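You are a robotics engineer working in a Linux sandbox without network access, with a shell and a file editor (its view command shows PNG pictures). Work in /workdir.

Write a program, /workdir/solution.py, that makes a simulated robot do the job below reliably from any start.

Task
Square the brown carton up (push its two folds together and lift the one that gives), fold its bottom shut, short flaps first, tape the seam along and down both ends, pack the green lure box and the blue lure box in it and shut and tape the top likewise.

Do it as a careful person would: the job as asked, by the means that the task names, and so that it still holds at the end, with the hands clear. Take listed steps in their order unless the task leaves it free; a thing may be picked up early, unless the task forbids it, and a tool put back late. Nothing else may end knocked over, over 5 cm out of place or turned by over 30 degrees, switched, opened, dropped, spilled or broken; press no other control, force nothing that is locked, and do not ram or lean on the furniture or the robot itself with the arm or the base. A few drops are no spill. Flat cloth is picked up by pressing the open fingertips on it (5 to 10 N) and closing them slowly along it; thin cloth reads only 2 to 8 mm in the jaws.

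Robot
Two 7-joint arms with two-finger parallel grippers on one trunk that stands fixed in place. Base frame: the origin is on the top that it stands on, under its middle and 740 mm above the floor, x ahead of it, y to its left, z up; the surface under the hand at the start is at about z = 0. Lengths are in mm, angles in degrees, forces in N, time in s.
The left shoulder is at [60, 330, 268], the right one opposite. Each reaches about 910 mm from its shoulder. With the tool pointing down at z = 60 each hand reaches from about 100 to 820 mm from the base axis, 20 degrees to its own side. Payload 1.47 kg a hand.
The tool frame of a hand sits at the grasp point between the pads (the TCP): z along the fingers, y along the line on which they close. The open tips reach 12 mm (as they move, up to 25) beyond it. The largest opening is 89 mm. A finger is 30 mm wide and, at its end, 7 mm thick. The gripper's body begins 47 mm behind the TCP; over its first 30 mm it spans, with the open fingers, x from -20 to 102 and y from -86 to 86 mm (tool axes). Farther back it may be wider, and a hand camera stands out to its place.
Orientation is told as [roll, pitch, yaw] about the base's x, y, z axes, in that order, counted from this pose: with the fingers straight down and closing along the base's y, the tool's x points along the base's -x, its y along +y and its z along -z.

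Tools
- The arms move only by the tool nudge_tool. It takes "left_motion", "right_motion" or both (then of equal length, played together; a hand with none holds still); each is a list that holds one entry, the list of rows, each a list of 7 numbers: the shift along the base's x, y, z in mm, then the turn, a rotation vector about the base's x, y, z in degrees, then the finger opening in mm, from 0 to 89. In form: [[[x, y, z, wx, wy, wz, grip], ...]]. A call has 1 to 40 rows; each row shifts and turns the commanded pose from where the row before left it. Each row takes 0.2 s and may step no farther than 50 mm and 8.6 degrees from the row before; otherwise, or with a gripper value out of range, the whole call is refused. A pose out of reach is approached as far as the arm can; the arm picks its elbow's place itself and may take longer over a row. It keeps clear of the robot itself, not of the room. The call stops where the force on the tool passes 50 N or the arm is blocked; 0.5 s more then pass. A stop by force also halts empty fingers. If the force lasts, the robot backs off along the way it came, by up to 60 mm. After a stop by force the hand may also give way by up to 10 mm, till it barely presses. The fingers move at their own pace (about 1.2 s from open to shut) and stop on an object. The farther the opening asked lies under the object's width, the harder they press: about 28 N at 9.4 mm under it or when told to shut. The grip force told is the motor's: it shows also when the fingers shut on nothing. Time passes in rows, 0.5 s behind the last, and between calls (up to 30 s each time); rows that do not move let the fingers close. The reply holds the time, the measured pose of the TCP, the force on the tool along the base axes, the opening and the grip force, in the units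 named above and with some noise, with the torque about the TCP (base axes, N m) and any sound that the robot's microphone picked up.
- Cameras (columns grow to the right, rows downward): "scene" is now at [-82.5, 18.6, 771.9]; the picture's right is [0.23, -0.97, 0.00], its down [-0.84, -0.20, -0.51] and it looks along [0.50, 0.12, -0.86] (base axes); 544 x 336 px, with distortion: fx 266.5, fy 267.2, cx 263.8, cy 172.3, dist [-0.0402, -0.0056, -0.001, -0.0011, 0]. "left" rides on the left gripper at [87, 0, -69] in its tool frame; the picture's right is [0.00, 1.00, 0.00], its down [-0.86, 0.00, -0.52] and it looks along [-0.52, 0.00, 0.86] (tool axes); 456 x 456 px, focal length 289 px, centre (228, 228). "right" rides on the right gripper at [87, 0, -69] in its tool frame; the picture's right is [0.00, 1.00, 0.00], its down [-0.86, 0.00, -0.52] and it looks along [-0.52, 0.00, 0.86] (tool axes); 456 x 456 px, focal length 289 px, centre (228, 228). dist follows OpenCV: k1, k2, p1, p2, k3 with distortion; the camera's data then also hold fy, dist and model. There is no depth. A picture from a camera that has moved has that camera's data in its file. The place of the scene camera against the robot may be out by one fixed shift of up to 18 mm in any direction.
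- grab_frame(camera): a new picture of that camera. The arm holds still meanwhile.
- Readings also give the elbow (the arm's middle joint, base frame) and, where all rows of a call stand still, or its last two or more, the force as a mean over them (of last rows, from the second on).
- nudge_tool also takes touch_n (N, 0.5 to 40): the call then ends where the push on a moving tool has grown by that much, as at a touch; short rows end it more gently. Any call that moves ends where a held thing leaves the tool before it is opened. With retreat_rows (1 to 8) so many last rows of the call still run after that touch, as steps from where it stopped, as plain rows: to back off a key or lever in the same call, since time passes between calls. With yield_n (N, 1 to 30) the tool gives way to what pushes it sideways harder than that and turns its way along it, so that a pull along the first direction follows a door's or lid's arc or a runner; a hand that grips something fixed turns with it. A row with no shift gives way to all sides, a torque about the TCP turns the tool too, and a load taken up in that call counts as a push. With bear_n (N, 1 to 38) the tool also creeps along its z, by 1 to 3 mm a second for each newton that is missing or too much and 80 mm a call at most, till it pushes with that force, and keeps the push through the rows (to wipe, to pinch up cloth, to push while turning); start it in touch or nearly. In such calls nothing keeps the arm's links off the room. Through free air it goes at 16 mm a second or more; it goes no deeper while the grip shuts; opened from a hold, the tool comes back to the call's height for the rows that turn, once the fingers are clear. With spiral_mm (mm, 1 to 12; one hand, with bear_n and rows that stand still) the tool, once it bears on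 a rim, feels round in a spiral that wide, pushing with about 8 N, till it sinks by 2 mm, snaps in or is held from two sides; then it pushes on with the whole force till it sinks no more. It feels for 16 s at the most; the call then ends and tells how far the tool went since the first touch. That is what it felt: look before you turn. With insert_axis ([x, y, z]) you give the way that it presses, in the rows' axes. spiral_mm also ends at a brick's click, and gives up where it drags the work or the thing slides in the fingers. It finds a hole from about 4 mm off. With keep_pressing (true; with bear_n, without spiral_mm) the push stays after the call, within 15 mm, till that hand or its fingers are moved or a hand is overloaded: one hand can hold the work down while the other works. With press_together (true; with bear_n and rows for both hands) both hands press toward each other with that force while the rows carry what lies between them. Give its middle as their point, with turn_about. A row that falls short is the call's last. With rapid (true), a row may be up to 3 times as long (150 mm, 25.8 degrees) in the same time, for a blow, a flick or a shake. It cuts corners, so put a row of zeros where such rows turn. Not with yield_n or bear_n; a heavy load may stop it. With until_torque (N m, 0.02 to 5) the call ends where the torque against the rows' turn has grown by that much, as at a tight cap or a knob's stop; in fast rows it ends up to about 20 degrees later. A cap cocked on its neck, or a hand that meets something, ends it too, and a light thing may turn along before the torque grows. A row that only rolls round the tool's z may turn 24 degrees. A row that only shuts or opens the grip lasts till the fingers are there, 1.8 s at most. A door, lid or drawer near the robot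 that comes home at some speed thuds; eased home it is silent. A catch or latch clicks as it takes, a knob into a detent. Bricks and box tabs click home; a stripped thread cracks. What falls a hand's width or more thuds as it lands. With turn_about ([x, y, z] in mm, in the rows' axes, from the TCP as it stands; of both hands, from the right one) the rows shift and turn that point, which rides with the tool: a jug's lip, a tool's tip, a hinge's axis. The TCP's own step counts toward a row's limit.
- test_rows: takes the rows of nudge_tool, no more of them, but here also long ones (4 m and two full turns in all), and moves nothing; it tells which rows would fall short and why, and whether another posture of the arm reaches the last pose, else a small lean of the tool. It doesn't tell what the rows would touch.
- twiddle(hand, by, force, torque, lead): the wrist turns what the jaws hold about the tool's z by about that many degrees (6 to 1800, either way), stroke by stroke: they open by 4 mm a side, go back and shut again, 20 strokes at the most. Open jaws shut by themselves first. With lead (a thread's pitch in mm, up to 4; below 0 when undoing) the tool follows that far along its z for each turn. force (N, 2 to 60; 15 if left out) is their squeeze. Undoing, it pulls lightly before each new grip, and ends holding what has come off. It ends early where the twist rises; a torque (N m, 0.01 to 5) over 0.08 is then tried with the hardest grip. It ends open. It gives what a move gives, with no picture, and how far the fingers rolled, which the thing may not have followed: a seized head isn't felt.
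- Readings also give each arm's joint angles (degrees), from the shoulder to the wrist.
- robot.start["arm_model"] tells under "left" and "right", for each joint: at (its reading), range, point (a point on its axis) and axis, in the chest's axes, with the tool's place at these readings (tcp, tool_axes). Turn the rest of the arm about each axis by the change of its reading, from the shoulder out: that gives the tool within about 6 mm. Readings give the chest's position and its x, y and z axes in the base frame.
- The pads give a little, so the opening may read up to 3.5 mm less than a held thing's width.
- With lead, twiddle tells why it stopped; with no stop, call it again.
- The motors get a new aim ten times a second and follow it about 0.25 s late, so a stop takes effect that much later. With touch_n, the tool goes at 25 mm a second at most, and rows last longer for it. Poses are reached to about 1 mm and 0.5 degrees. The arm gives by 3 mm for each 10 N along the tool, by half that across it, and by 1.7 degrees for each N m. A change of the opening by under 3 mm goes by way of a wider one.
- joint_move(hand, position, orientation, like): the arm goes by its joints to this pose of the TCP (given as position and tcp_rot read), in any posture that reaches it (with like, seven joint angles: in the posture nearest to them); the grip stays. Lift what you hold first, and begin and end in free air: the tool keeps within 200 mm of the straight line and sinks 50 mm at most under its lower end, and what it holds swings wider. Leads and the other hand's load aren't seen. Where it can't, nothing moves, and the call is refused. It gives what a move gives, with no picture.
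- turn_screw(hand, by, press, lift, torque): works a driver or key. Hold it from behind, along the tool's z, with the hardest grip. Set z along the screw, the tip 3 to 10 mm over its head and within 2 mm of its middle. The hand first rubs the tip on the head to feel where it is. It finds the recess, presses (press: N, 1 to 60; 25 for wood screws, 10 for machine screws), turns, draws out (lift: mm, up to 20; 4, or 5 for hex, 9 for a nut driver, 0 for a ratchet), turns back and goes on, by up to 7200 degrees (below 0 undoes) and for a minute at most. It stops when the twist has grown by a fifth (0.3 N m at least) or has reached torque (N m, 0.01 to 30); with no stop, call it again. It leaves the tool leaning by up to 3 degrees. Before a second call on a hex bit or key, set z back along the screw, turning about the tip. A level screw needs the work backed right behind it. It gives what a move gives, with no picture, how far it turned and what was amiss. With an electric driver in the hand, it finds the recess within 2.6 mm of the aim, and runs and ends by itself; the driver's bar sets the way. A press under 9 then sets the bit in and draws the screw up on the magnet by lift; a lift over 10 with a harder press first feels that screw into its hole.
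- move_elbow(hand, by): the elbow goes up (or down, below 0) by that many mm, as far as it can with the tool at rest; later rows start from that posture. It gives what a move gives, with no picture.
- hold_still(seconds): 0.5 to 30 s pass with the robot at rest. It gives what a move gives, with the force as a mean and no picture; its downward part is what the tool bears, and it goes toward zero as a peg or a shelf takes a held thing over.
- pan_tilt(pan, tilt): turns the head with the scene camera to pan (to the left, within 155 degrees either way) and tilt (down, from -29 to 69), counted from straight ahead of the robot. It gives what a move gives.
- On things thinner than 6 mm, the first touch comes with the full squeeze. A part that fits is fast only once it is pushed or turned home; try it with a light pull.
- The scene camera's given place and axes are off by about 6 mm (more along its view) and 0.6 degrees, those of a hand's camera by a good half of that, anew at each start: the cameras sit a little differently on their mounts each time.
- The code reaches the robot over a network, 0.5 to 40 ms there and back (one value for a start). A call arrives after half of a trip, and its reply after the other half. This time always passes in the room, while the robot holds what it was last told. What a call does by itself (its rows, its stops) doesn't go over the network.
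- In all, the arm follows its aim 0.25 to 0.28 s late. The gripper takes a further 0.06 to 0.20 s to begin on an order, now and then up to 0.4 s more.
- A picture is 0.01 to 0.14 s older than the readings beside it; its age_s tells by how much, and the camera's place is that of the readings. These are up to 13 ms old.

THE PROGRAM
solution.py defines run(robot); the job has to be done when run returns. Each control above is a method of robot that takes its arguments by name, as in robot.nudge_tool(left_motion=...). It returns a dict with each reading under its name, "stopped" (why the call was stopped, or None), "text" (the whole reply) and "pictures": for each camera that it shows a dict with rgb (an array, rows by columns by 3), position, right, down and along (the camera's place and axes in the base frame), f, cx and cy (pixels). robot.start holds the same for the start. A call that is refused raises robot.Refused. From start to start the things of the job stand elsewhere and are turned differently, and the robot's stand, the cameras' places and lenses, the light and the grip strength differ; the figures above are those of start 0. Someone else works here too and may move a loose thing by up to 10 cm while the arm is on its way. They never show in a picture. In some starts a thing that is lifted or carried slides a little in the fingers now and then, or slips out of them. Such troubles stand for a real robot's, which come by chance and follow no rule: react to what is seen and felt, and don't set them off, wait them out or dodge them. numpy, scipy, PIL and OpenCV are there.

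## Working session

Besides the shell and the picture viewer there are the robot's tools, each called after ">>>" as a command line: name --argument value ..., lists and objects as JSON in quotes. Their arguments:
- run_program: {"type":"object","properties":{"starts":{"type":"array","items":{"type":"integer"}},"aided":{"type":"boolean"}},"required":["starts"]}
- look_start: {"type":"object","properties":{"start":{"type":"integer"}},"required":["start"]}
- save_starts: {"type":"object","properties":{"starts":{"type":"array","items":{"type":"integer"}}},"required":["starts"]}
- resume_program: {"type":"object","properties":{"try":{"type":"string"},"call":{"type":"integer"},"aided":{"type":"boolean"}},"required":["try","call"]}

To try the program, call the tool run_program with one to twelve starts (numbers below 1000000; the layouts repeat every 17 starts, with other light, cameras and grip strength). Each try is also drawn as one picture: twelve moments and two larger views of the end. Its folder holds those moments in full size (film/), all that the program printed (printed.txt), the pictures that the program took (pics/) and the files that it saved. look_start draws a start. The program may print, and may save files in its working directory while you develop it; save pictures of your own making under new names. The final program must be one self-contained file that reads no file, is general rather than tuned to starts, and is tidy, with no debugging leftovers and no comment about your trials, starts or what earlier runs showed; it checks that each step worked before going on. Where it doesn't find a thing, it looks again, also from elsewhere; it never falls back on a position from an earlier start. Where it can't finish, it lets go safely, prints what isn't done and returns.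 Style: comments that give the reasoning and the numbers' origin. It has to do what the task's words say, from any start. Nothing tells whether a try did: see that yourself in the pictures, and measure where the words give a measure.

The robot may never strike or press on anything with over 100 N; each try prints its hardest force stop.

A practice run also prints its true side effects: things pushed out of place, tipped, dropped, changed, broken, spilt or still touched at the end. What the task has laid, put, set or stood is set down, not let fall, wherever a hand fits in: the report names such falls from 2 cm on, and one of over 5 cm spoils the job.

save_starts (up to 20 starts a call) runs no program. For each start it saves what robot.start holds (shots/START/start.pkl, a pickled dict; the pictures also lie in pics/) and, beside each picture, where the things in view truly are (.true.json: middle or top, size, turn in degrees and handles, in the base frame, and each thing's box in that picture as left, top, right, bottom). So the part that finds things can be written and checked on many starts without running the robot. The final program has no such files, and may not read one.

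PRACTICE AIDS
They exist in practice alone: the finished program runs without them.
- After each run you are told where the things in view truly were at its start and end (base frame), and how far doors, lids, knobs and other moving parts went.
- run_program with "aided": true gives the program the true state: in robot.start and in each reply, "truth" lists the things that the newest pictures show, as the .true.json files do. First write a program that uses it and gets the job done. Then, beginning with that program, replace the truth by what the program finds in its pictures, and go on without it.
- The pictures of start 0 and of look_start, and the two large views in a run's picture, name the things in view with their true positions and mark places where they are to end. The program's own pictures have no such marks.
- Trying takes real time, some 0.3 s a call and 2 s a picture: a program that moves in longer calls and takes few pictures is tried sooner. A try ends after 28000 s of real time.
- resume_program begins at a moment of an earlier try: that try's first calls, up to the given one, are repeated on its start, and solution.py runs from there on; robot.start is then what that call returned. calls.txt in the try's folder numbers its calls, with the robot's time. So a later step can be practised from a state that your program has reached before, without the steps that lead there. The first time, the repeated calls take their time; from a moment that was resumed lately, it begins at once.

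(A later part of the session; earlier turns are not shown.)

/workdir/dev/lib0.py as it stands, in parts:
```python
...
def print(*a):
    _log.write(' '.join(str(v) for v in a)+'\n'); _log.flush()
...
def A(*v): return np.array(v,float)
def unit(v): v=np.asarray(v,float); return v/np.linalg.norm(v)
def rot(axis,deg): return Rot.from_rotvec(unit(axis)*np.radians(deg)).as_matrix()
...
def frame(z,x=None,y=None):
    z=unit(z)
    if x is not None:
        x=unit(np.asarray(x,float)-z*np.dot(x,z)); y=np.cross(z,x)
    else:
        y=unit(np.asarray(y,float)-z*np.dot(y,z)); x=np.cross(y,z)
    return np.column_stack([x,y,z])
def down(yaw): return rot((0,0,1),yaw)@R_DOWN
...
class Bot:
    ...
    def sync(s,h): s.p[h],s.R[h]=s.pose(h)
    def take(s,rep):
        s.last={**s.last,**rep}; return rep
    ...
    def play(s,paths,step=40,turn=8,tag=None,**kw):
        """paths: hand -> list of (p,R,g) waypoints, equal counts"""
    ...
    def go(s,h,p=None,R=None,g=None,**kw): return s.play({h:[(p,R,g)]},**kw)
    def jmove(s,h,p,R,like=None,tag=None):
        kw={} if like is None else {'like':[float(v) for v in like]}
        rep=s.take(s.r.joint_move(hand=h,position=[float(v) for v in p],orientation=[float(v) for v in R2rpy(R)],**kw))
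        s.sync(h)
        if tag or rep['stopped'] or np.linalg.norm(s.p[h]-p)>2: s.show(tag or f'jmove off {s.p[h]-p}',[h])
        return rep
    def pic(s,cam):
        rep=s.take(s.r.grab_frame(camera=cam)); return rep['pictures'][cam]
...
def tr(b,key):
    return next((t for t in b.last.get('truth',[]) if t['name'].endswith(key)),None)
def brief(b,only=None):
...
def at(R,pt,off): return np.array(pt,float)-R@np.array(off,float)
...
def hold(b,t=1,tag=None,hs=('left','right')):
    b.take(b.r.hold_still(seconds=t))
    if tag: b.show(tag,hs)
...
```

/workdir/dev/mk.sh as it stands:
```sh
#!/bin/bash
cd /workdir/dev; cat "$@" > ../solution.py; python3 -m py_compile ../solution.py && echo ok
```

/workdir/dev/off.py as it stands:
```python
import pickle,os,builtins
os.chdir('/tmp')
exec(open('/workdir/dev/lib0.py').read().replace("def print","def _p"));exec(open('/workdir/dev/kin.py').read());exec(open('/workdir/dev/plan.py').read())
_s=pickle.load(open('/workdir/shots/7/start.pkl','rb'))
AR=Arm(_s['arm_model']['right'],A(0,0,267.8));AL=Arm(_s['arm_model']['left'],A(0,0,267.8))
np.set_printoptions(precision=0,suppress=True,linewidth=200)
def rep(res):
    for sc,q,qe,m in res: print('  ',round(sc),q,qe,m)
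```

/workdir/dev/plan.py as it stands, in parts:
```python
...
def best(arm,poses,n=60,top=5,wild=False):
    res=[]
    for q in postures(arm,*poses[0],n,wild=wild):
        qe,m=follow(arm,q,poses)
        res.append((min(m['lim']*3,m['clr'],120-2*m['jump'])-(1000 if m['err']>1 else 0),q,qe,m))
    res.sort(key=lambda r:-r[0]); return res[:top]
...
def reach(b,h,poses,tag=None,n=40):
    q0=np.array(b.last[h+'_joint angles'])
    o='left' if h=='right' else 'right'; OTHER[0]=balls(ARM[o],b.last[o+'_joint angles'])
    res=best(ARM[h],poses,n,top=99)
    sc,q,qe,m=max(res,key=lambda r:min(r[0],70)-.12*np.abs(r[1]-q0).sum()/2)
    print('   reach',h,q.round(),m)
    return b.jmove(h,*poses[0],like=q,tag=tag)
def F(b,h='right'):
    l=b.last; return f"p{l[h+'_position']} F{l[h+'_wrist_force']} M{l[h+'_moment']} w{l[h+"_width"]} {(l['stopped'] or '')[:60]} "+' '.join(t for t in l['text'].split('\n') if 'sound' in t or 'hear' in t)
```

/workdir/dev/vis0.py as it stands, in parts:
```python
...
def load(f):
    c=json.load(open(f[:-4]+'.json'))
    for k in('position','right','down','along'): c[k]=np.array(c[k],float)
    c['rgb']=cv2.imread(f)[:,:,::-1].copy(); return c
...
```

View /workdir/runs/026_start12/film.png

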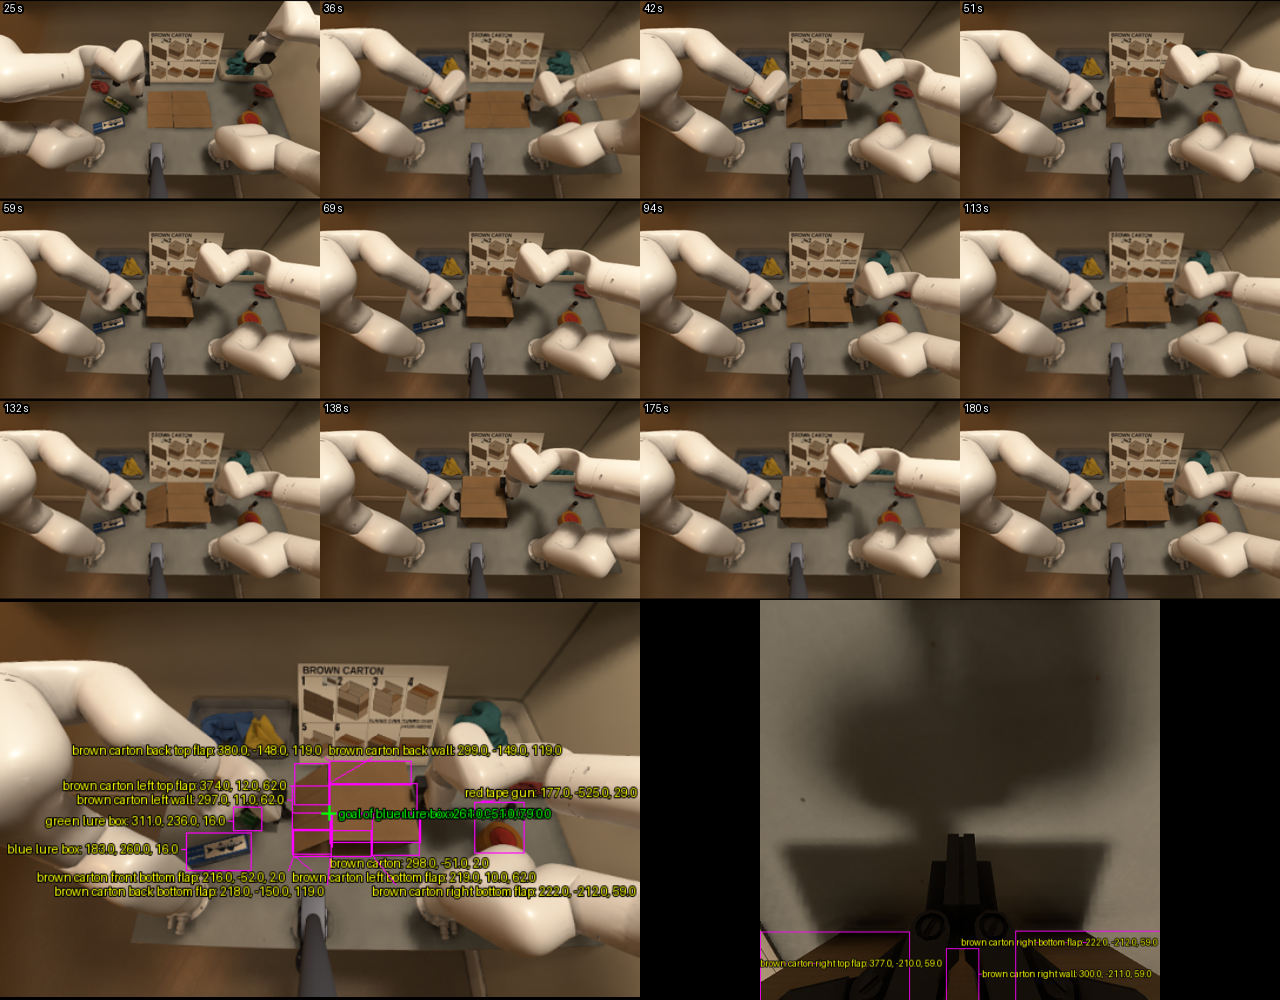

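```bash
cd /workdir; find shots/12 -type f; python3 -c "
import json,glob
f=glob.glob('/workdir/shots/12/**/*scene*true.json',recursive=True)[0]
d=json.load(open(f))
for t in (d if isinstance(d,list) else d.get('things',d)): print(t)
" | cut -c1-420
```

```text
shots/12/start.pkl
shots/12/pics/000_scene.png
shots/12/pics/000_left.json
shots/12/pics/000_left.png
shots/12/pics/000_scene.json
shots/12/pics/000_scene.true.json
shots/12/pics/000_right.true.json
shots/12/pics/000_right.png
shots/12/pics/000_left.true.json
shots/12/pics/000_right.json
{'name': 'green lure box', 'centre': [311.0, 236.0, 16.0], 'size': [165.0, 50.0, 32.0], 'yaw': -118.0, 'tilt': 0, 'foot_top_z': [0.0, 32.0], 'box': [171, 139, 221, 173]}
{'name': 'brown carton inside', 'top': [129.0, -136.0, 79.0], 'size': [208.0, 138.0], 'yaw': -67.0}
{'name': 'blue lure box', 'centre': [183.0, 260.0, 16.0], 'size': [165.0, 50.0, 32.0], 'yaw': 107.0, 'tilt': 0, 'foot_top_z': [0.0, 32.0], 'box': [156, 175, 211, 207]}
{'name': 'carton leaflet', 'centre': [584.0, -159.0, 133.0], 'size': [420.0, 193.0, 265.0], 'yaw': -89.0, 'tilt': 0, 'foot_top_z': [0.0, 265.0], 'box': [247, 24, 375, 117]}
{'name': 'red sock', 'centre': [437.0, 363.0, 22.0], 'corners': [[386.0, 321.0, 30.0], [442.0, 303.0, 7.0], [483.0, 405.0, 10.0], [456.0, 429.0, 15.0]], 'top_z': 60.0, 'box': [148, 114, 182, 139]}
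{'name': 'teal t-shirt', 'centre': [626.0, -580.0, 39.0], 'corners': [[522.0, -629.0, 19.0], [713.0, -653.0, 10.0], [698.0, -512.0, 6.0], [571.0, -479.0, 5.0]], 'top_z': 125.0, 'box': [380, 56, 431, 101]}
{'name': 'shirt basket', 'centre': [622.0, -576.0, 35.0], 'size': [330.0, 232.0, 70.0], 'yaw': -90.0, 'tilt': 0, 'foot_top_z': [0.0, 70.0], 'box': [365, 55, 461, 113]}
{'name': 'yellow wiping cloth', 'centre': [581.0, 176.0, 22.0], 'corners': [[513.0, 231.0, 45.0], [518.0, 90.0, 47.0], [693.0, 177.0, 11.0], [671.0, 220.0, 15.0]], 'top_z': 64.0, 'box': [200, 72, 240, 104]}
{'name': 'brown carton back top flap', 'centre': [297.0, -226.0, 11.0], 'handles': [[324.0, -215.0, 11.0]], 'moves': 'turns', 'axis': [-0.4, 0.92, 0.0], 'pivot': [262.0, -242.0, 11.0], 'now': 0.0, 'shut_open': [90.0, 0.0], 'box': [297, 140, 361, 180]}
{'name': 'washing basket', 'centre': [622.0, 264.0, 25.0], 'size': [355.0, 232.0, 50.0], 'yaw': -90.0, 'tilt': 0, 'foot_top_z': [0.0, 50.0], 'box': [145, 59, 243, 112]}
{'name': 'blue wiping cloth', 'centre': [624.0, 318.0, 21.0], 'corners': [[526.0, 356.0, 5.0], [558.0, 242.0, 20.0], [711.0, 227.0, 16.0], [669.0, 384.0, 7.0]], 'top_z': 57.0, 'box': [161, 69, 210, 104]}
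{'name': 'brown carton back wall', 'centre': [222.0, -259.0, 11.0], 'moves': 'turns', 'axis': [-0.92, -0.4, 0.0], 'pivot': [266.0, -360.0, 9.0], 'now': 178.0, 'shut_open': [90.0, 0.0], 'box': [307, 157, 377, 204]}
{'name': 'red sock', 'centre': [420.0, -670.0, 24.0], 'corners': [[373.0, -715.0, 44.0], [471.0, -694.0, 14.0], [476.0, -648.0, 17.0], [398.0, -622.0, 14.0]], 'top_z': 61.0, 'box': [428, 115, 461, 136]}
{'name': 'red tape gun', 'centre': [177.0, -525.0, 29.0], 'size': [307.0, 125.0, 58.0], 'yaw': 1.0, 'tilt': 0, 'foot_top_z': [0.0, 58.0], 'handles': [[84.0, -543.0, 29.0]], 'box': [423, 165, 451, 239]}
{'name': 'brown carton left top flap', 'centre': [220.0, -58.0, 8.0], 'handles': [[247.0, -46.0, 8.0]], 'moves': 'turns', 'axis': [-0.4, 0.92, -0.03], 'pivot': [185.0, -73.0, 8.0], 'now': 0.0, 'shut_open': [90.0, 0.0], 'box': [257, 164, 306, 199]}
{'name': 'brown carton front top flap', 'centre': [237.0, -89.0, 2.0], 'handles': [[265.0, -77.0, 2.0]], 'moves': 'turns', 'axis': [0.4, -0.92, 0.0], 'pivot': [202.0, -104.0, 2.0], 'now': 0.0, 'shut_open': [90.0, 0.0], 'box': [258, 163, 307, 197]}
```

```bash
cd /workdir/dev; cat > t.py <<'E'
exec(open('/workdir/dev/off.py').read())
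def p1(C,yaw,side,ga,cam,C2,yaw2=0,zc=105):
    Rz=rot(Z,yaw); v=Rz@X; u=Rz@Y; g=np.radians(ga)
    R=frame(v*np.cos(g)-Z*np.sin(g),x=cam*(v*np.sin(g)+Z*np.cos(g)))
    off=-v*112+u*108*side+Z*(zc-75)
    out=[(C+off-R[:,2]*60,R),(C+off,R)]
    for t in (0.01,.25,.5,.75,1):
        Q=rot(Z,(yaw2-yaw)*t)@rot(u,90*t); c=C+(C2-C)*t; c[2]=150
        out.append((c+Q@off,Q@R))
    out.append((C2+Q@off,Q@R)); return out
for yc,yaw in((0,0),(-55,0),(-55,-15)):
  for ga,cam in((60,-1),(60,1),(45,-1)):
    print(yc,yaw,ga,cam)
    for arm,side in((AL,1),(AR,-1)):
        rep(best(arm,p1(A(320,yc,75),yaw,side,ga,cam,A(300,-80,119)),n=25,top=2))
E
time python3 t.py
```

```text
0 0 60 -1
   17 [ 84. -47.   2. 171. -34.  58. -76.] [  69.   40.  -54.   87.   45.  130. -168.] {'lim': 7, 'clr': 17, 'why': 'leaflet', 'err': 0.2, 'jump': 16}
   0 [  17. -113.   71.  167.   62.   90. -152.] [-107.  -45.  117.   86.   48.  134. -171.] {'lim': 0, 'clr': 31, 'why': 'leaflet', 'err': 0.7, 'jump': 16}
   21 [ 84. -47.   2. 171. -34.  58. -76.] [ 141.  -31. -116.  107.    3.  112. -145.] {'lim': 7, 'clr': 36, 'why': 'base', 'err': 0.1, 'jump': 28}
   15 [  41.  -67.   53.  172.   24.   54. -120.] [  12.   16.    4.  106.   14.  116. -165.] {'lim': 5, 'clr': 32, 'why': 'base', 'err': 0.3, 'jump': 10}
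0 0 60 1
   9 [  17. -113.   72.  167.   62.   90.   28.] [-106.  -46.  116.   86.   49.  135.    8.] {'lim': 3, 'clr': 35, 'why': 'leaflet', 'err': 0.2, 'jump': 15}
   -13 [ 96. -47. -10. 170. -43.  64. 111.] [ 165.  -44. -119.   92.    7.  106.   53.] {'lim': 8, 'clr': -13, 'why': 'leaflet', 'err': 0.3, 'jump': 21}
   24 [ 96. -47. -10. 170. -43.  64. 111.] [ 133.  -46. -101.  107.   -5.  113.   49.] {'lim': 8, 'clr': 42, 'why': 'base', 'err': 0.1, 'jump': 10}
   15 [ 39. -70.  56. 172.  28.  56.  57.] [  7.  16.   9. 106.  14. 116.  16.] {'lim': 5, 'clr': 35, 'why': 'base', 'err': 0.3, 'jump': 10}
0 0 45 -1
   21 [  42.  -89.   81.  171.   43.   64. -120.] [ -13.   27.   56.  100.    9.   97. -135.] {'lim': 7, 'clr': 21, 'why': 'mast', 'err': 0.1, 'jump': 14}
   12 [ 67. -47.  39. 173. -22.  53. -71.] [  58.   19.  -29.   98.   29.  106. -155.] {'lim': 4, 'clr': 15, 'why': 'mast', 'err': 0.1, 'jump': 9}
   21 [  42.  -89.   81.  171.   43.   64. -120.] [ -11.    5.   29.  115.   11.  104. -163.] {'lim': 7, 'clr': 21, 'why': 'mast', 'err': 0.1, 'jump': 11}
   12 [ 67. -47.  39. 173. -22.  53. -71.] [  66.    7.  -51.  115.   15.  105. -168.] {'lim': 4, 'clr': 21, 'why': 'mast', 'err': 0.1, 'jump': 12}
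-55 0 60 -1
   3 [ 77. -31.   8. 162. -33.  51. -74.] [  62.   35.  -43.   88.   41.  125. -163.] {'lim': 12, 'clr': 3, 'why': 'leaflet', 'err': 0.1, 'jump': 10}
   0 [   6. -113.   72.  157.   68.   92. -153.] [-104.  -49.  112.   85.   51.  137. -174.] {'lim': 0, 'clr': 12, 'why': 'mast', 'err': 0.7, 'jump': 13}
   -1000 [  33. -113.   67.  177.   51.   89. -147.] [  36. -106.   87.  181.   71.   80. -147.] {'lim': 0, 'clr': 15, 'why': 'base', 'err': 5.9, 'jump': 11}
-55 0 60 1
   20 [ 95. -31.  -9. 161. -43.  57. 113.] [ 70.  41. -56.  87.  46. 130.  11.] {'lim': 18, 'clr': 20, 'why': 'leaflet', 'err': 0.1, 'jump': 26}
   19 [ 15. -86.  73. 159.  55.  68.  38.] [-110.  -41.  124.   87.   46.  130.   12.] {'lim': 20, 'clr': 19, 'why': 'leaflet', 'err': 0.1, 'jump': 36}
   -1000 [  33. -113.   67.  177.   51.   89.   33.] [  36. -106.   87.  181.   71.   80.   33.] {'lim': 0, 'clr': 15, 'why': 'base', 'err': 5.9, 'jump': 11}
-55 0 45 -1
   -28 [ 55. -33.  44. 163. -31.  49. -64.] [  53.   18.  -22.   99.   28.  105. -154.] {'lim': 16, 'clr': -28, 'why': 'mast', 'err': 0.1, 'jump': 10}
   -28 [  29.  -74.   81.  163.   35.   51. -114.] [  -5.   22.   46.  100.   13.   98. -139.] {'lim': 16, 'clr': -28, 'why': 'mast', 'err': 0.0, 'jump': 10}
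-55 -15 60 -1
   0 [ 71. -47.   2. 173. -36.  42. -98.] [  61.   34.  -40.   88.   40.  124. -162.] {'lim': 7, 'clr': 0, 'why': 'leaflet', 'err': 0.1, 'jump': 9}
   -13 [  58.  -49.   18.  175.  -19.   37. -110.] [  47.   29.  -21.   89.   34.  119. -156.] {'lim': 5, 'clr': -13, 'why': 'leaflet', 'err': 0.3, 'jump': 8}
   27 [  35.  -75.   62.  167.   31.   69. -111.] [   8.   16.    8.  106.   14.  116. -164.] {'lim': 9, 'clr': 33, 'why': 'mast', 'err': 0.3, 'jump': 9}
   24 [ 85. -43.   8. 167. -26.  66. -62.] [ 136.  -37. -109.  107.   -0.  112. -139.] {'lim': 8, 'clr': 33, 'why': 'mast', 'err': 0.3, 'jump': 18}
-55 -15 60 1
   21 [ 90. -48. -18. 171. -53.  53.  94.] [ 71.  41. -57.  87.  46. 131.  11.] {'lim': 9, 'clr': 21, 'why': 'leaflet', 'err': 0.3, 'jump': 23}
   20 [ 21. -83.  67. 171.  58.  58.  17.] [-109.  -41.  123.   87.   46.  131.   11.] {'lim': 10, 'clr': 20, 'why': 'leaflet', 'err': 0.3, 'jump': 31}
   27 [ 99. -42.  -6. 166. -34.  71. 125.] [131. -56. -95. 106. -10. 114.  57.] {'lim': 9, 'clr': 33, 'why': 'mast', 'err': 0.1, 'jump': 9}
   24 [ 37. -71.  59. 167.  27.  66.  73.] [ 14.  16.   1. 106.  15. 116.  15.] {'lim': 8, 'clr': 33, 'why': 'mast', 'err': 0.3, 'jump': 9}
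-55 -15 45 -1
   -1000 [  39. -113.   94.  175.   75.   73. -152.] [  -4.  -96.   62.  159.   64.   76. -175.] {'lim': 0, 'clr': 53, 'why': 'base', 'err': 8.5, 'jump': 13}
   -18 [ 62. -39.  46. 165. -16.  64. -60.] [  71.    8.  -56.  115.   16.  106. -169.] {'lim': 6, 'clr': -18, 'why': 'mast', 'err': 0.1, 'jump': 15}
   -18 [  35.  -92.   81.  162.   40.   78. -110.] [  -7.    5.   25.  115.   11.  104. -163.] {'lim': 11, 'clr': -18, 'why': 'mast', 'err': 0.1, 'jump': 10}
real	0m13.796s
user	0m12.056s
sys	0m0.404s
```

```bash
cd /workdir/dev; cat > t.py <<'E'
exec(open('/workdir/dev/off.py').read())
def p1(C,yaw,side,ga,cam,C2,yaw2=0,zc=105):
    Rz=rot(Z,yaw); v=Rz@X; u=Rz@Y; g=np.radians(ga)
    R=frame(v*np.cos(g)-Z*np.sin(g),x=cam*(v*np.sin(g)+Z*np.cos(g)))
    off=-v*112+u*108*side+Z*(zc-75)
    out=[(C+off-R[:,2]*90+Z*40,R),(C+off-R[:,2]*50,R),(C+off,R)]
    for t in (0.01,.25,.5,.75,1):
        Q=rot(Z,(yaw2-yaw)*t)@rot(u,90*t); c=C+(C2-C)*t; c[2]=150
        out.append((c+Q@off,Q@R))
    out.append((C2+Q@off,Q@R)); return out
E=(-15,0,24.5)
for yc in(0,-20):
 for ga in(60,68):
  C=A(330,yc,75); pl=A(330,yc+110,0)
  RL=frame(-Z,x=Y);RR=frame(-Z,x=-Y);R2=rot(X,-26)@RL
  print(yc,ga)
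  P=[(at(RL,pl+Z*150,E),RL),(at(RL,pl,E),RL),(at(R2,pl+Z*12,E),R2),(pl+A(0,90,200),RL)]+p1(C,0,1,ga,1,A(280,-60,119))
  rep(best(AL,P,n=40,top=3))
  P=[(at(RR,pl-Y*370+Z*150,E),RR),(at(RR,pl-Y*370,E),RR),(at(RR,pl-Y*200+Z*135,E),RR),(pl+A(0,-280,230),RR)]+p1(C,0,-1,ga,1,A(280,-60,119))
  rep(best(AR,P,n=40,top=3))
E
time python3 t.py
```

```text
0 60
   -11 [ 71. -26. -32. 147. -16.  56. 140.] [ 63.  29. -41.  96.  37. 121.  17.] {'lim': 6, 'clr': -11, 'why': 'leaflet', 'err': 0.3, 'jump': 31}
   -16 [-45. -69.  65. 142.  58.  88.  79.] [-104.  -38.  119.   95.   43.  128.    9.] {'lim': 11, 'clr': -16, 'why': 'mast', 'err': 0.3, 'jump': 21}
   -23 [-15. -33.  49. 146.  28.  60. 104.] [-20.  39.  63. 100.   9. 104.  50.] {'lim': 0, 'clr': -23, 'why': 'leaflet', 'err': 0.5, 'jump': 37}
   27 [ 58. -49. -42. 156. -33.  68. 131.] [131. -53. -95. 110.  -7. 110.  57.] {'lim': 9, 'clr': 35, 'why': 'gun', 'err': 0.1, 'jump': 11}
   18 [ 33. -39. -20. 158. -15.  60. 114.] [ 73.  27. -63. 108.  26. 122.  -1.] {'lim': 6, 'clr': 33, 'why': 'base', 'err': 0.3, 'jump': 17}
   15 [ 13. -37.  -2. 158.  -1.  59. 103.] [ 50.  17. -35. 109.  21. 117.  10.] {'lim': 5, 'clr': 25, 'why': 'base', 'err': 0.1, 'jump': 9}
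0 68
   -19 [-45. -69.  65. 142.  58.  88.  79.] [-111.  -42.  124.   90.   45.  135.    8.] {'lim': 13, 'clr': -19, 'why': 'leaflet', 'err': 0.1, 'jump': 22}
   -38 [ 71. -26. -32. 147. -16.  56. 140.] [ 60.  35. -41.  92.  40. 129.  15.] {'lim': 7, 'clr': -38, 'why': 'leaflet', 'err': 0.3, 'jump': 31}
   -45 [ -71. -113.   53.  139.   78.  131.   64.] [-104.  -52.  111.   89.   50.  143.    0.] {'lim': 0, 'clr': -45, 'why': 'mast', 'err': 0.8, 'jump': 11}
   33 [ 58. -49. -42. 156. -33.  68. 131.] [135. -57. -99. 107.  -4. 114.  59.] {'lim': 11, 'clr': 35, 'why': 'gun', 'err': 0.1, 'jump': 11}
   24 [ 33. -39. -20. 158. -15.  60. 114.] [ 66.  34. -59. 103.  27. 130.  -5.] {'lim': 8, 'clr': 35, 'why': 'gun', 'err': 0.3, 'jump': 16}
   24 [-24. -43.  33. 157.  25.  64.  80.] [  8.  20.  10. 106.  17. 119.  19.] {'lim': 8, 'clr': 35, 'why': 'gun', 'err': 0.3, 'jump': 10}
-20 60
   -12 [ 72. -22. -31. 145. -14.  55. 141.] [ 62.  28. -39.  96.  36. 121.  17.] {'lim': 10, 'clr': -12, 'why': 'leaflet', 'err': 0.3, 'jump': 26}
   -16 [-45. -69.  66. 140.  59.  89.  81.] [-104.  -38.  120.   95.   43.  128.    9.] {'lim': 15, 'clr': -16, 'why': 'mast', 'err': 0.2, 'jump': 22}
   -22 [-17. -32.  53. 144.  29.  60. 106.] [-20.  39.  64. 100.   9. 104.  51.] {'lim': 0, 'clr': -22, 'why': 'leaflet', 'err': 0.4, 'jump': 36}
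   15 [ 56. -52. -44. 156. -35.  70. 129.] [131. -55. -94. 110.  -8. 110.  58.] {'lim': 5, 'clr': 27, 'why': 'base', 'err': 0.1, 'jump': 11}
   15 [-51. -60.  51. 155.  43.  77.  59.] [-18.  17.  40. 110.  13. 112.  25.] {'lim': 5, 'clr': 17, 'why': 'mast', 'err': 0.1, 'jump': 10}
   9 [ 34. -41. -25. 158. -18.  62. 113.] [ 75.  29. -66. 107.  27. 123.  -3.] {'lim': 3, 'clr': 14, 'why': 'base', 'err': 0.2, 'jump': 25}
-20 68
   -19 [-45. -69.  66. 140.  59.  89.  81.] [-110.  -42.  124.   90.   45.  135.    8.] {'lim': 16, 'clr': -19, 'why': 'leaflet', 'err': 0.1, 'jump': 22}
   -21 [-17. -32.  53. 144.  29.  60. 106.] [-111.  -41.  126.   90.   44.  135.    9.] {'lim': 0, 'clr': -21, 'why': 'leaflet', 'err': 0.3, 'jump': 36}
   -40 [ 72. -22. -31. 145. -14.  55. 141.] [ 59.  34. -39.  92.  40. 129.  15.] {'lim': 11, 'clr': -40, 'why': 'leaflet', 'err': 0.3, 'jump': 26}
   21 [ 56. -52. -44. 156. -35.  70. 129.] [134. -59. -98. 107.  -5. 114.  61.] {'lim': 7, 'clr': 35, 'why': 'gun', 'err': 0.1, 'jump': 11}
   17 [-51. -60.  51. 155.  43.  77.  59.] [-16.  24.  38. 106.  13. 117.  27.] {'lim': 7, 'clr': 17, 'why': 'mast', 'err': 0.1, 'jump': 10}
   15 [ 34. -41. -25. 158. -18.  62. 113.] [ 68.  35. -61. 103.  28. 131.  -6.] {'lim': 5, 'clr': 23, 'why': 'base', 'err': 0.2, 'jump': 26}
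real	0m12.374s
user	0m11.948s
sys	0m0.253s
```

```bash
cd /workdir/dev; cat > c1.py <<'E'
def flat(b):
    w=tr(b,'back wall'); pr=A(*w['pivot']); v=unit(-A(*w['axis'])); u=np.cross(Z,v); pr[2]=0
    return pr,u,v
def pinch_pose(C,Rc,side,ga=62,zc=105,d=3,back=0):
    """Rc columns: v,u,w of the carton"""
    v,u,w=Rc.T; g=np.radians(ga)
    R=frame(v*np.cos(g)-w*np.sin(g),x=v*np.sin(g)+w*np.cos(g))
    return C-v*(115.3-d)+u*108*side+w*(zc-75)-R[:,2]*back,R
E
cat > e10.py <<'E'
def run(robot):
    b=Bot(robot); E=(-15,0,24.5)
    b.take(robot.pan_tilt(pan=0,tilt=62))
    b.jmove('left',A(330,200,300),down(180),like=[25,-20,0,120,0,70,0])
    b.jmove('right',A(360,-400,300),down(180),like=[0,-20,0,120,0,70,0])
    b.pic('scene')
    pr,u,v=flat(b); c=pr+u*240; yaw=np.degrees(np.arctan2(v[1],v[0]))
    reach(b,'left',[(c+Z*150,down(yaw+90)),(c+Z*20,down(yaw+90)),(A(325,-20,20),down(90))])
    b.go('left',c+Z*30)
    b.go('left',c+Z*10,touch_n=3,step=3)
    b.go('left',A(325,-20,b.p['left'][2]),down(90),step=15,bear_n=8);b.sync('left')
    b.go('left',b.p['left']+A(0,0,150),g=0)
    b.pic('left');b.pic('scene');brief(b,'bw')
    pr,u,v=flat(b); pl=pr+370*u
    RL=rot(v,-2)@frame(-Z,x=u); RR=rot(v,-3)@frame(-Z,x=-u)
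    b.jmove('left',at(RL,pl+u*12+Z*150,E),RL,like=[71,-26,-32,147,-16,56,140])
    b.go('right',g=0)
    b.jmove('right',at(RR,pr-u*12+Z*150,E),RR,like=[33,-39,-20,158,-15,60,114])
    b.play({'left':[(at(RL,pl+u*12+Z*8,E),RL,0),(at(RL,pl+u*12+Z*2,E),RL,0)],'right':[(at(RR,pr-u*12+Z*8,E),RR,0),(at(RR,pr-u*12+Z*1,E),RR,0)]},step=20)
    b.go('left',b.p['left']-u*12,step=5)
    b.go('right',b.p['right']+u*25,step=3,touch_n=8)
    p0=b.p['right'].copy(); D=19
    b.go('right',p0+u*D,step=3);print(F(b))
    def arc(th):
        t=np.radians(th); r=np.interp(th,[80,120],[150,135]); return -u*(r*np.cos(t)+4*np.sin(t))+Z*r*np.sin(t)+u*np.interp(th,[2,6,14,30,80,110],[D,D,9,5,5,0])
    def to(a,c,look=True,n=3):
        b.play({'right':[(p0+u*D+arc(t)-arc(2),None,None) for t in np.linspace(a,c,int(abs(c-a)/n)+2)[1:]]})
        if look:print(c,b.last['right_wrist_force'])
        if look: b.pic('scene');brief(b,'bw')
    to(2,8,0,1);to(8,20,0);to(20,55)
    e=b.p['left']+b.R['left']@A(*E)
    b.play({'left':[(at(R,e+Z*(30*np.sin(np.radians(t))-1),E),R,0) for t in range(6,27,4) for R in [rot(v,-t)@frame(-Z,x=u)]]})
    to(55,98);hold(b,30);to(98,86)
    b.play({'left':[(b.p['left']+u*30+Z*30,None,0),(pl+u*90+Z*200,RL,89)]})
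    b.pic('scene');brief(b,'bw lw rw')
    pr,u,v=flat(b); C=pr+u*110+Z*75; Rc=np.column_stack([v,u,Z])
    print(C,u)
    p,R=pinch_pose(C,Rc,1,back=90)
    b.play({'left':[(p+Z*40,R,89),(*pinch_pose(C,Rc,1,back=50),89)]},tag='pre')
    b.pic('left')
E
./mk.sh lib0.py kin.py plan.py c1.py e10.py
```

```text
ok
```

>>> run_program --starts '[12]' --aided true

```text
start 12: the program ran to its end; ended at 87 s after 32 calls; force stops 0; side effects: order carton right is still touched; order carton back bottom is still touched; picture: runs/027_start12/film.png
truly, at the start (base frame, mm): green lure box middle [311.0, 236.0, 16.0], turned -118.0 degrees; brown carton inside top [129.0, -136.0, 79.0], turned -67.0 degrees; blue lure box middle [183.0, 260.0, 16.0], turned 107.0 degrees; carton leaflet middle [584.0, -159.0, 133.0], turned -89.0 degrees; red sock middle [437.0, 363.0, 22.0]; teal t-shirt middle [626.0, -580.0, 39.0]; shirt basket middle [622.0, -576.0, 35.0], turned -90.0 degrees; yellow wiping cloth middle [581.0, 176.0, 22.0]; brown carton back top flap middle [297.0, -226.0, 11.0], turned to 0.0 degrees (shut 90.0, open 0.0); washing basket middle [622.0, 264.0, 25.0], turned -90.0 degrees; blue wiping cloth middle [624.0, 318.0, 21.0]; brown carton back wall middle [222.0, -259.0, 11.0], turned to 178.0 degrees (shut 90.0, open 0.0); red sock middle [420.0, -670.0, 24.0]; red tape gun middle [177.0, -525.0, 29.0], turned 1.0 degrees; brown carton left top flap middle [220.0, -58.0, 8.0], turned to 0.0 degrees (shut 90.0, open 0.0); brown carton front top flap middle [237.0, -89.0, 2.0], turned to 0.0 degrees (shut 90.0, open 0.0)
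truly, at the end (base frame, mm): brown carton middle [326.0, 36.0, 2.0], turned -95.0 degrees; green lure box middle [311.0, 236.0, 16.0], turned -118.0 degrees; blue lure box middle [183.0, 260.0, 16.0], turned 107.0 degrees; brown carton left bottom flap middle [257.0, 129.0, 75.0], turned to 0.3 degrees (shut 90.0, open 0.0); brown carton right wall middle [315.0, -100.0, 74.0], turned to 70.2 degrees (shut 90.0, open 0.0); brown carton back bottom flap middle [241.0, -7.0, 146.0], turned to 1.4 degrees (shut 90.0, open 0.0); brown carton right bottom flap middle [238.0, -94.0, 74.0], turned to -0.0 degrees (shut 90.0, open 0.0); brown carton back wall middle [322.0, -14.0, 147.0], turned to 109.8 degrees (shut 90.0, open 0.0); brown carton right top flap middle [392.0, -107.0, 74.0], turned to -0.0 degrees (shut 90.0, open 0.0); brown carton back top flap middle [403.0, -21.0, 147.0], turned to 0.0 degrees (shut 90.0, open 0.0); brown carton left wall middle [334.0, 123.0, 75.0], turned to 70.2 degrees (shut 90.0, open 0.0); brown carton front bottom flap middle [245.0, 43.0, 2.0], turned to 1.0 degrees (shut 90.0, open 0.0); brown carton left top flap middle [411.0, 116.0, 75.0], turned to 0.3 degrees (shut 90.0, open 0.0); brown carton front top flap middle [408.0, 29.0, 2.0], turned to 0.4 degrees (shut 90.0, open 0.0); carton leaflet middle [584.0, -159.0, 133.0], turned -89.0 degrees; red sock middle [437.0, 363.0, 22.0]
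truly, parts that move: brown carton back top flap turns from 90 (shut) to 0 (open) degrees: 0 at the start, 0 to 0 on the way, 0 at the end; brown carton back wall turns from 90 (shut) to 0 (open) degrees: 178 at the start, 75.2 to 178 on the way, 109.8 at the end; brown carton left top flap turns from 90 (shut) to 0 (open) degrees: 0 at the start, 0 to 0.4 on the way, 0.3 at the end; brown carton front top flap turns from 90 (shut) to 0 (open) degrees: 0 at the start, 0 to 0.4 on the way, 0.4 at the end; brown carton back bottom flap turns from 90 (shut) to 0 (open) degrees: 0 at the start, 0 to 1.4 on the way, 1.4 at the end; brown carton left wall turns from 90 (shut) to 0 (open) degrees: 2 at the start, 2 to 104.8 on the way, 70.2 at the end; brown carton front bottom flap turns from 90 (shut) to 0 (open) degrees: 0 at the start, 0 to 1 on the way, 1 at the end; brown carton left bottom flap turns from 90 (shut) to 0 (open) degrees: 0 at the start, 0 to 0.4 on the way, 0.3 at the end
```

```bash
cd /workdir/dev; ./pr; ./last 2 1 '' 4; tail -3 $(ls -d /workdir/runs/* | tail -1)/calls.txt
```

```text
/workdir/runs/027_start12
   reach left [-31. -32. 100. 119.  37.  60. -16.] {'lim': 49, 'clr': 38, 'why': 'mast', 'err': 0.0, 'jump': 7}
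      T bw:178.0@[299,-268,9]
p[296.7, -269.5, 26.2] F[-2.0, -30.8, 7.7] M[-0.37, -0.02, -0.01] w0.1  
55 [0.0, -4.1, 1.8]
      T bw:124.0@[304,-200,128]
98 [-0.1, -9.0, 5.4]
      T bw:77.8@[312,-96,152]
86 [-1.4, -0.9, 0.5]
      T bw:91.3@[310,-123,155]
      T bw:104.1@[311,-123,149] lw:75.9@[327,96,149]
[319.8 -13.4  75. ] [ 0.1  1.  -0. ]
[pre] t=86.7 
     left [193.6, 103.0, 148.6] [0.1, 27.8, 175.5] F [-0.6, -0.4, 0.0] M [-0.01, -0.03, 0.02] w 88.7 0.0 q [64, -48, 15, 173, -20, 46, 84]
30 82.6 s grab_frame
31 86.7 s nudge_tool
32 86.7 s grab_frame
```

View /workdir/v/a.png

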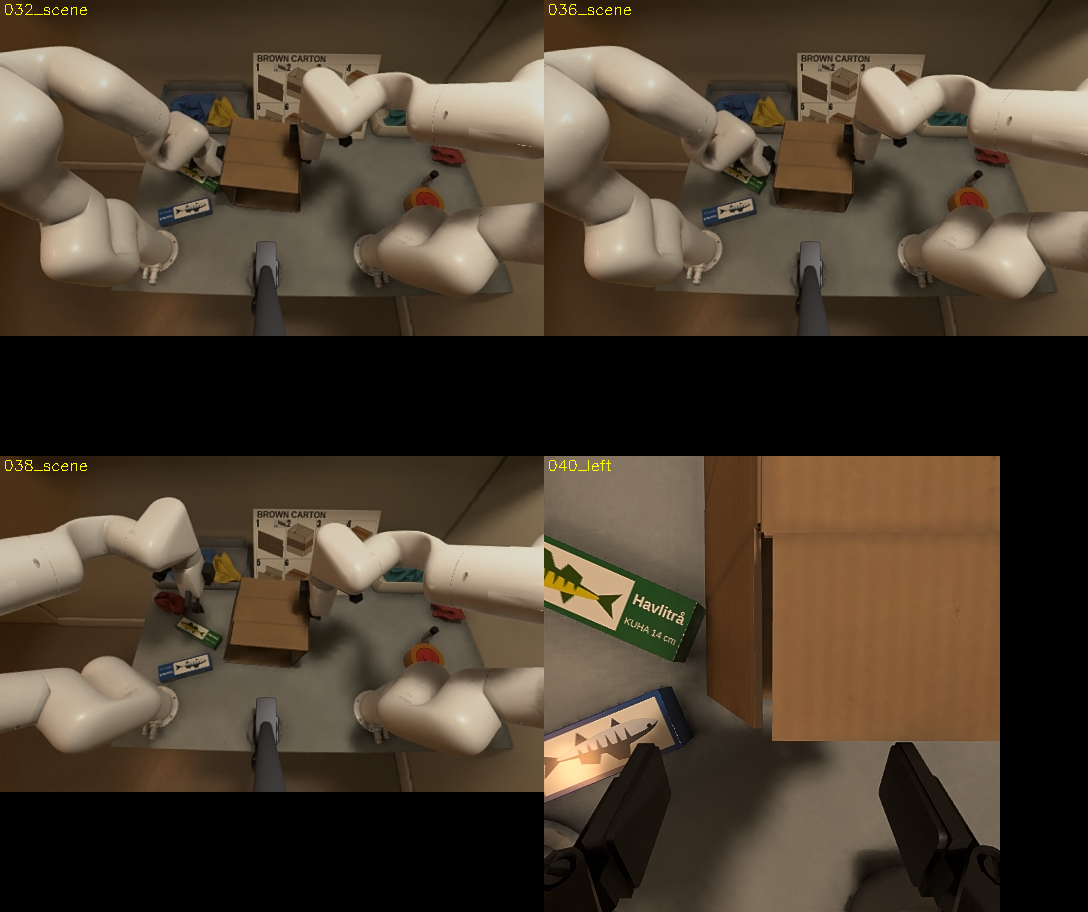

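```bash
cd /workdir/dev; cat >> c1.py <<'E'
def lying(b):
    w=tr(b,'back wall'); pr=A(*w['pivot']); v=unit(-A(*w['axis'])*A(1,1,0)); u=np.cross(Z,v); th=np.radians(180-w['now'])
    pl=pr+u*(220+150*np.cos(th)); pl[2]=0
    return pl,u,v,th
E
cat > e11.py <<'E'
def run(robot):
    b=Bot(robot)
    b.pic('scene');pl,u,v,th=lying(b); Rc=np.column_stack([v,u,Z])
    C=pl-u*(110+90/np.tan(th))+Z*75
    b.play({'left':[(*pinch_pose(C,Rc,1,zc=95,back=45),89),(*pinch_pose(C,Rc,1,zc=95),89)]},step=15,tag='in')
    b.pic('left')
    b.go('left',g=0,tag='shut')
    b.pic('left');b.pic('scene');brief(b,'bw lw rw lbf bbf')
    RR=b.R['right']
    b.play({'right':[(b.p['right']-u*40+Z*30,None,0),(b.p['right']-u*60+Z*110,None,89)]})
    b.pic('scene');brief(b,'bw lw rw lbf bbf'); print(F(b,'left'))
    p,R=pinch_pose(C,Rc,-1,zc=95,back=90)
    b.play({'right':[(p+Z*40,R,89),(*pinch_pose(C,Rc,-1,zc=95,back=45),89)]},tag='pre')
    b.pic('right');brief(b,'bw lw rw lbf bbf')
    b.go('right',*pinch_pose(C,Rc,-1,zc=95),step=15,tag='in')
    b.go('right',g=0,tag='shut')
    b.pic('right');b.pic('scene');brief(b,'bw lw rw lbf bbf')
    C2=A(240,-40,119); path={'left':[],'right':[]}
    for t in np.linspace(0,1,16):
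        Q=rot(Z,-np.degrees(np.arctan2(v[1],v[0]))*t)@rot(u,90*t); c=C+(C2-C)*t; c[2]=np.interp(t,[0,.5,1],[95,165,150])
        for h,sd in(('left',1),('right',-1)): path[h].append((*pinch_pose(c,Q@Rc,sd,zc=95),0))
    b.play(path,tag='turned')
    b.pic('scene');brief(b)
    b.play({h:[(b.p[h]-Z*45,None,None)] for h in path},step=4,touch_n=3,tag='down')
    b.pic('scene');brief(b)
E
./mk.sh lib0.py kin.py plan.py c1.py e11.py
```

```text
ok
```

>>> resume_program --try "027_start12" --call 32 --aided true

```text
start 12: the program ran to its end; ended at 107 s after 18 calls; force stops 0; side effects: none; picture: runs/028_start12/film.png
truly, at the start (base frame, mm): green lure box middle [311.0, 236.0, 16.0], turned -118.0 degrees; brown carton inside top [129.0, -136.0, 79.0], turned -67.0 degrees; blue lure box middle [183.0, 260.0, 16.0], turned 107.0 degrees; carton leaflet middle [584.0, -159.0, 133.0], turned -89.0 degrees; red sock middle [437.0, 363.0, 22.0]; teal t-shirt middle [626.0, -580.0, 39.0]; shirt basket middle [622.0, -576.0, 35.0], turned -90.0 degrees; yellow wiping cloth middle [581.0, 176.0, 22.0]; brown carton back top flap middle [297.0, -226.0, 11.0], turned to 0.0 degrees (shut 90.0, open 0.0); washing basket middle [622.0, 264.0, 25.0], turned -90.0 degrees; blue wiping cloth middle [624.0, 318.0, 21.0]; brown carton back wall middle [222.0, -259.0, 11.0], turned to 178.0 degrees (shut 90.0, open 0.0); red sock middle [420.0, -670.0, 24.0]; red tape gun middle [177.0, -525.0, 29.0], turned 1.0 degrees; brown carton left top flap middle [220.0, -58.0, 8.0], turned to 0.0 degrees (shut 90.0, open 0.0); brown carton front top flap middle [237.0, -89.0, 2.0], turned to 0.0 degrees (shut 90.0, open 0.0)
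truly, at the end (base frame, mm): brown carton middle [371.0, 63.0, 22.0], turned -109.0 degrees; green lure box middle [311.0, 237.0, 16.0], turned -118.0 degrees; brown carton inside top [331.0, 61.0, 97.0], turned -109.0 degrees; blue lure box middle [183.0, 260.0, 16.0], turned 107.0 degrees; brown carton left bottom flap middle [309.0, 122.0, 66.0], turned to 0.3 degrees (shut 90.0, open 0.0); brown carton back wall middle [325.0, -75.0, 67.0], turned to 153.5 degrees (shut 90.0, open 0.0); brown carton back bottom flap middle [248.0, -49.0, 66.0], turned to 1.6 degrees (shut 90.0, open 0.0); brown carton left wall middle [382.0, 97.0, 66.0], turned to 26.5 degrees (shut 90.0, open 0.0); brown carton front bottom flap middle [294.0, 88.0, 22.0], turned to 1.0 degrees (shut 90.0, open 0.0); brown carton right bottom flap middle [240.0, -85.0, 22.0], turned to -0.5 degrees (shut 90.0, open 0.0); brown carton back top flap middle [402.0, -100.0, 67.0], turned to 0.0 degrees (shut 90.0, open 0.0); brown carton left top flap middle [456.0, 72.0, 66.0], turned to 0.3 degrees (shut 90.0, open 0.0); carton leaflet middle [584.0, -159.0, 133.0], turned -89.0 degrees; red sock middle [437.0, 363.0, 22.0]; yellow wiping cloth middle [591.0, 176.0, 22.0]; red tape gun middle [177.0, -525.0, 29.0], turned 1.0 degrees
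truly, parts that move: brown carton back top flap turns from 90 (shut) to 0 (open) degrees: 0 at the start, 0 to 0 on the way, 0 at the end; brown carton back wall turns from 90 (shut) to 0 (open) degrees: 178 at the start, 74.7 to 178 on the way, 153.5 at the end; brown carton left top flap turns from 90 (shut) to 0 (open) degrees: 0 at the start, 0 to 0.4 on the way, 0.3 at the end; brown carton front top flap turns from 90 (shut) to 0 (open) degrees: 0 at the start, 0 to 0.1 on the way, 0.1 at the end; brown carton back bottom flap turns from 90 (shut) to 0 (open) degrees: 0 at the start, 0 to 1.6 on the way, 1.6 at the end; brown carton left wall turns from 90 (shut) to 0 (open) degrees: 2 at the start, 2 to 105.3 on the way, 26.5 at the end; brown carton front bottom flap turns from 90 (shut) to 0 (open) degrees: 0 at the start, 0 to 1 on the way, 1 at the end; brown carton left bottom flap turns from 90 (shut) to 0 (open) degrees: 0 at the start, 0 to 0.4 on the way, 0.3 at the end
```

```bash
cd /workdir/dev; W=400 ./pr; ./last 3 .8 '' 9; tail -3 $(ls -d /workdir/runs/* | tail -1)/calls.txt
```

```text
/workdir/runs/028_start12
[in] t=88.7 
     left [223.9, 73.3, 95.8] [0.1, 28.4, 176.5] F [0.5, 0.1, 1.1] M [-0.01, 0.01, -0.04] w 88.8 0.1 q [47, -26, 23, 170, -36, 27, 97]
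[shut] t=90.7 
     left [224.2, 73.3, 95.6] [0.2, 28.4, 176.8] F [0.6, -0.3, 0.7] M [0.03, -0.02, -0.01] w 0.0 20.3 q [47, -26, 23, 169, -36, 26, 97]
      T bbf:1.6@[284,-61,67] bw:153.5@[290,-177,45] lbf:0.3@[345,109,66] lw:26.5@[359,28,85]
      T bbf:1.6@[284,-61,67] bw:153.5@[290,-177,45] lbf:0.3@[345,109,66] lw:26.5@[359,28,85]
p[224.2, 73.2, 95.6] F[0.6, 0.4, -0.2] M[0.02, 0.01, -0.04] w0.0  
[pre] t=96.0 
     right [188.8, -142.3, 135.2] [0.0, 28.1, 176.5] F [0.5, -0.2, -0.7] M [-0.02, -0.04, -0.01] w 88.3 0.0 q [68, -56, 14, 178, -19, 53, 91]
      T bbf:1.6@[284,-61,67] bw:153.5@[290,-177,45] lbf:0.3@[345,109,66] lw:26.5@[359,28,85]
[in] t=97.1 
     right [210.1, -143.0, 95.6] [0.0, 28.0, 176.4] F [-0.1, -0.1, -0.2] M [0.02, 0.01, 0.04] w 88.3 0.1 q [61, -45, 11, 181, -30, 39, 96]
[shut] t=99.1 
     right [210.0, -143.1, 95.4] [0.0, 28.0, 176.4] F [-0.2, -0.5, 0.3] M [0.0, -0.01, 0.01] w 0.0 21.9 q [61, -45, 11, 181, -30, 39, 96]
      T bbf:1.6@[284,-61,67] bw:153.5@[290,-177,45] lbf:0.3@[345,109,66] lw:26.5@[359,28,85]
[turned] t=103.6 
     left [259.0, 69.3, 262.6] [-0.2, -62.0, -179.9] F [1.0, 0.4, 0.3] M [0.02, -0.04, 0.01] w 0.0 20.9 q [58, 13, -30, 107, 32, 118, 23]
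     right [260.3, -147.4, 263.8] [0.1, -62.1, 179.9] F [-0.1, -0.5, -0.4] M [0.02, -0.01, -0.01] w 0.0 21.9 q [76, 10, -57, 114, 24, 120, 13]
      T bbf:1.6@[284,-61,67] btf:0.0@[366,-88,67] bw:153.5@[290,-177,45] fbf:1.0@[330,76,22] i:-109.0@[331,61,97] lbf:0.3@[345,109,66] ltf:0.3@[419,85,66] lw:26.5@[359,28,85] rbf:-0.5@[276,-97,23] red tape gun:[177.0, -525.0, 29.0] yaw 1.0 tilt 0
[down] t=106.6 
     left [258.8, 69.2, 217.1] [-0.2, -62.0, -179.9] F [0.6, -0.9, 0.3] M [-0.03, 0.0, -0.01] w 0.0 20.9 q [60, 17, -32, 110, 32, 113, 19]
     right [260.1, -148.0, 217.9] [0.1, -62.2, 179.9] F [-0.3, -0.7, 0.7] M [-0.03, 0.02, 0.01] w 0.0 21.5 q [75, 16, -57, 117, 26, 115, 8]
      T bbf:1.6@[284,-61,67] btf:0.0@[366,-88,67] bw:153.5@[290,-177,45] fbf:1.0@[330,76,22] i:-109.0@[331,61,97] lbf:0.3@[345,109,66] ltf:0.3@[419,85,66] lw:26.5@[359,28,85] rbf:-0.5@[276,-97,23] red tape gun:[177.0, -525.0, 29.0] yaw 1.0 tilt 0
48 103.7 s grab_frame
49 106.6 s nudge_tool
50 106.6 s grab_frame
```

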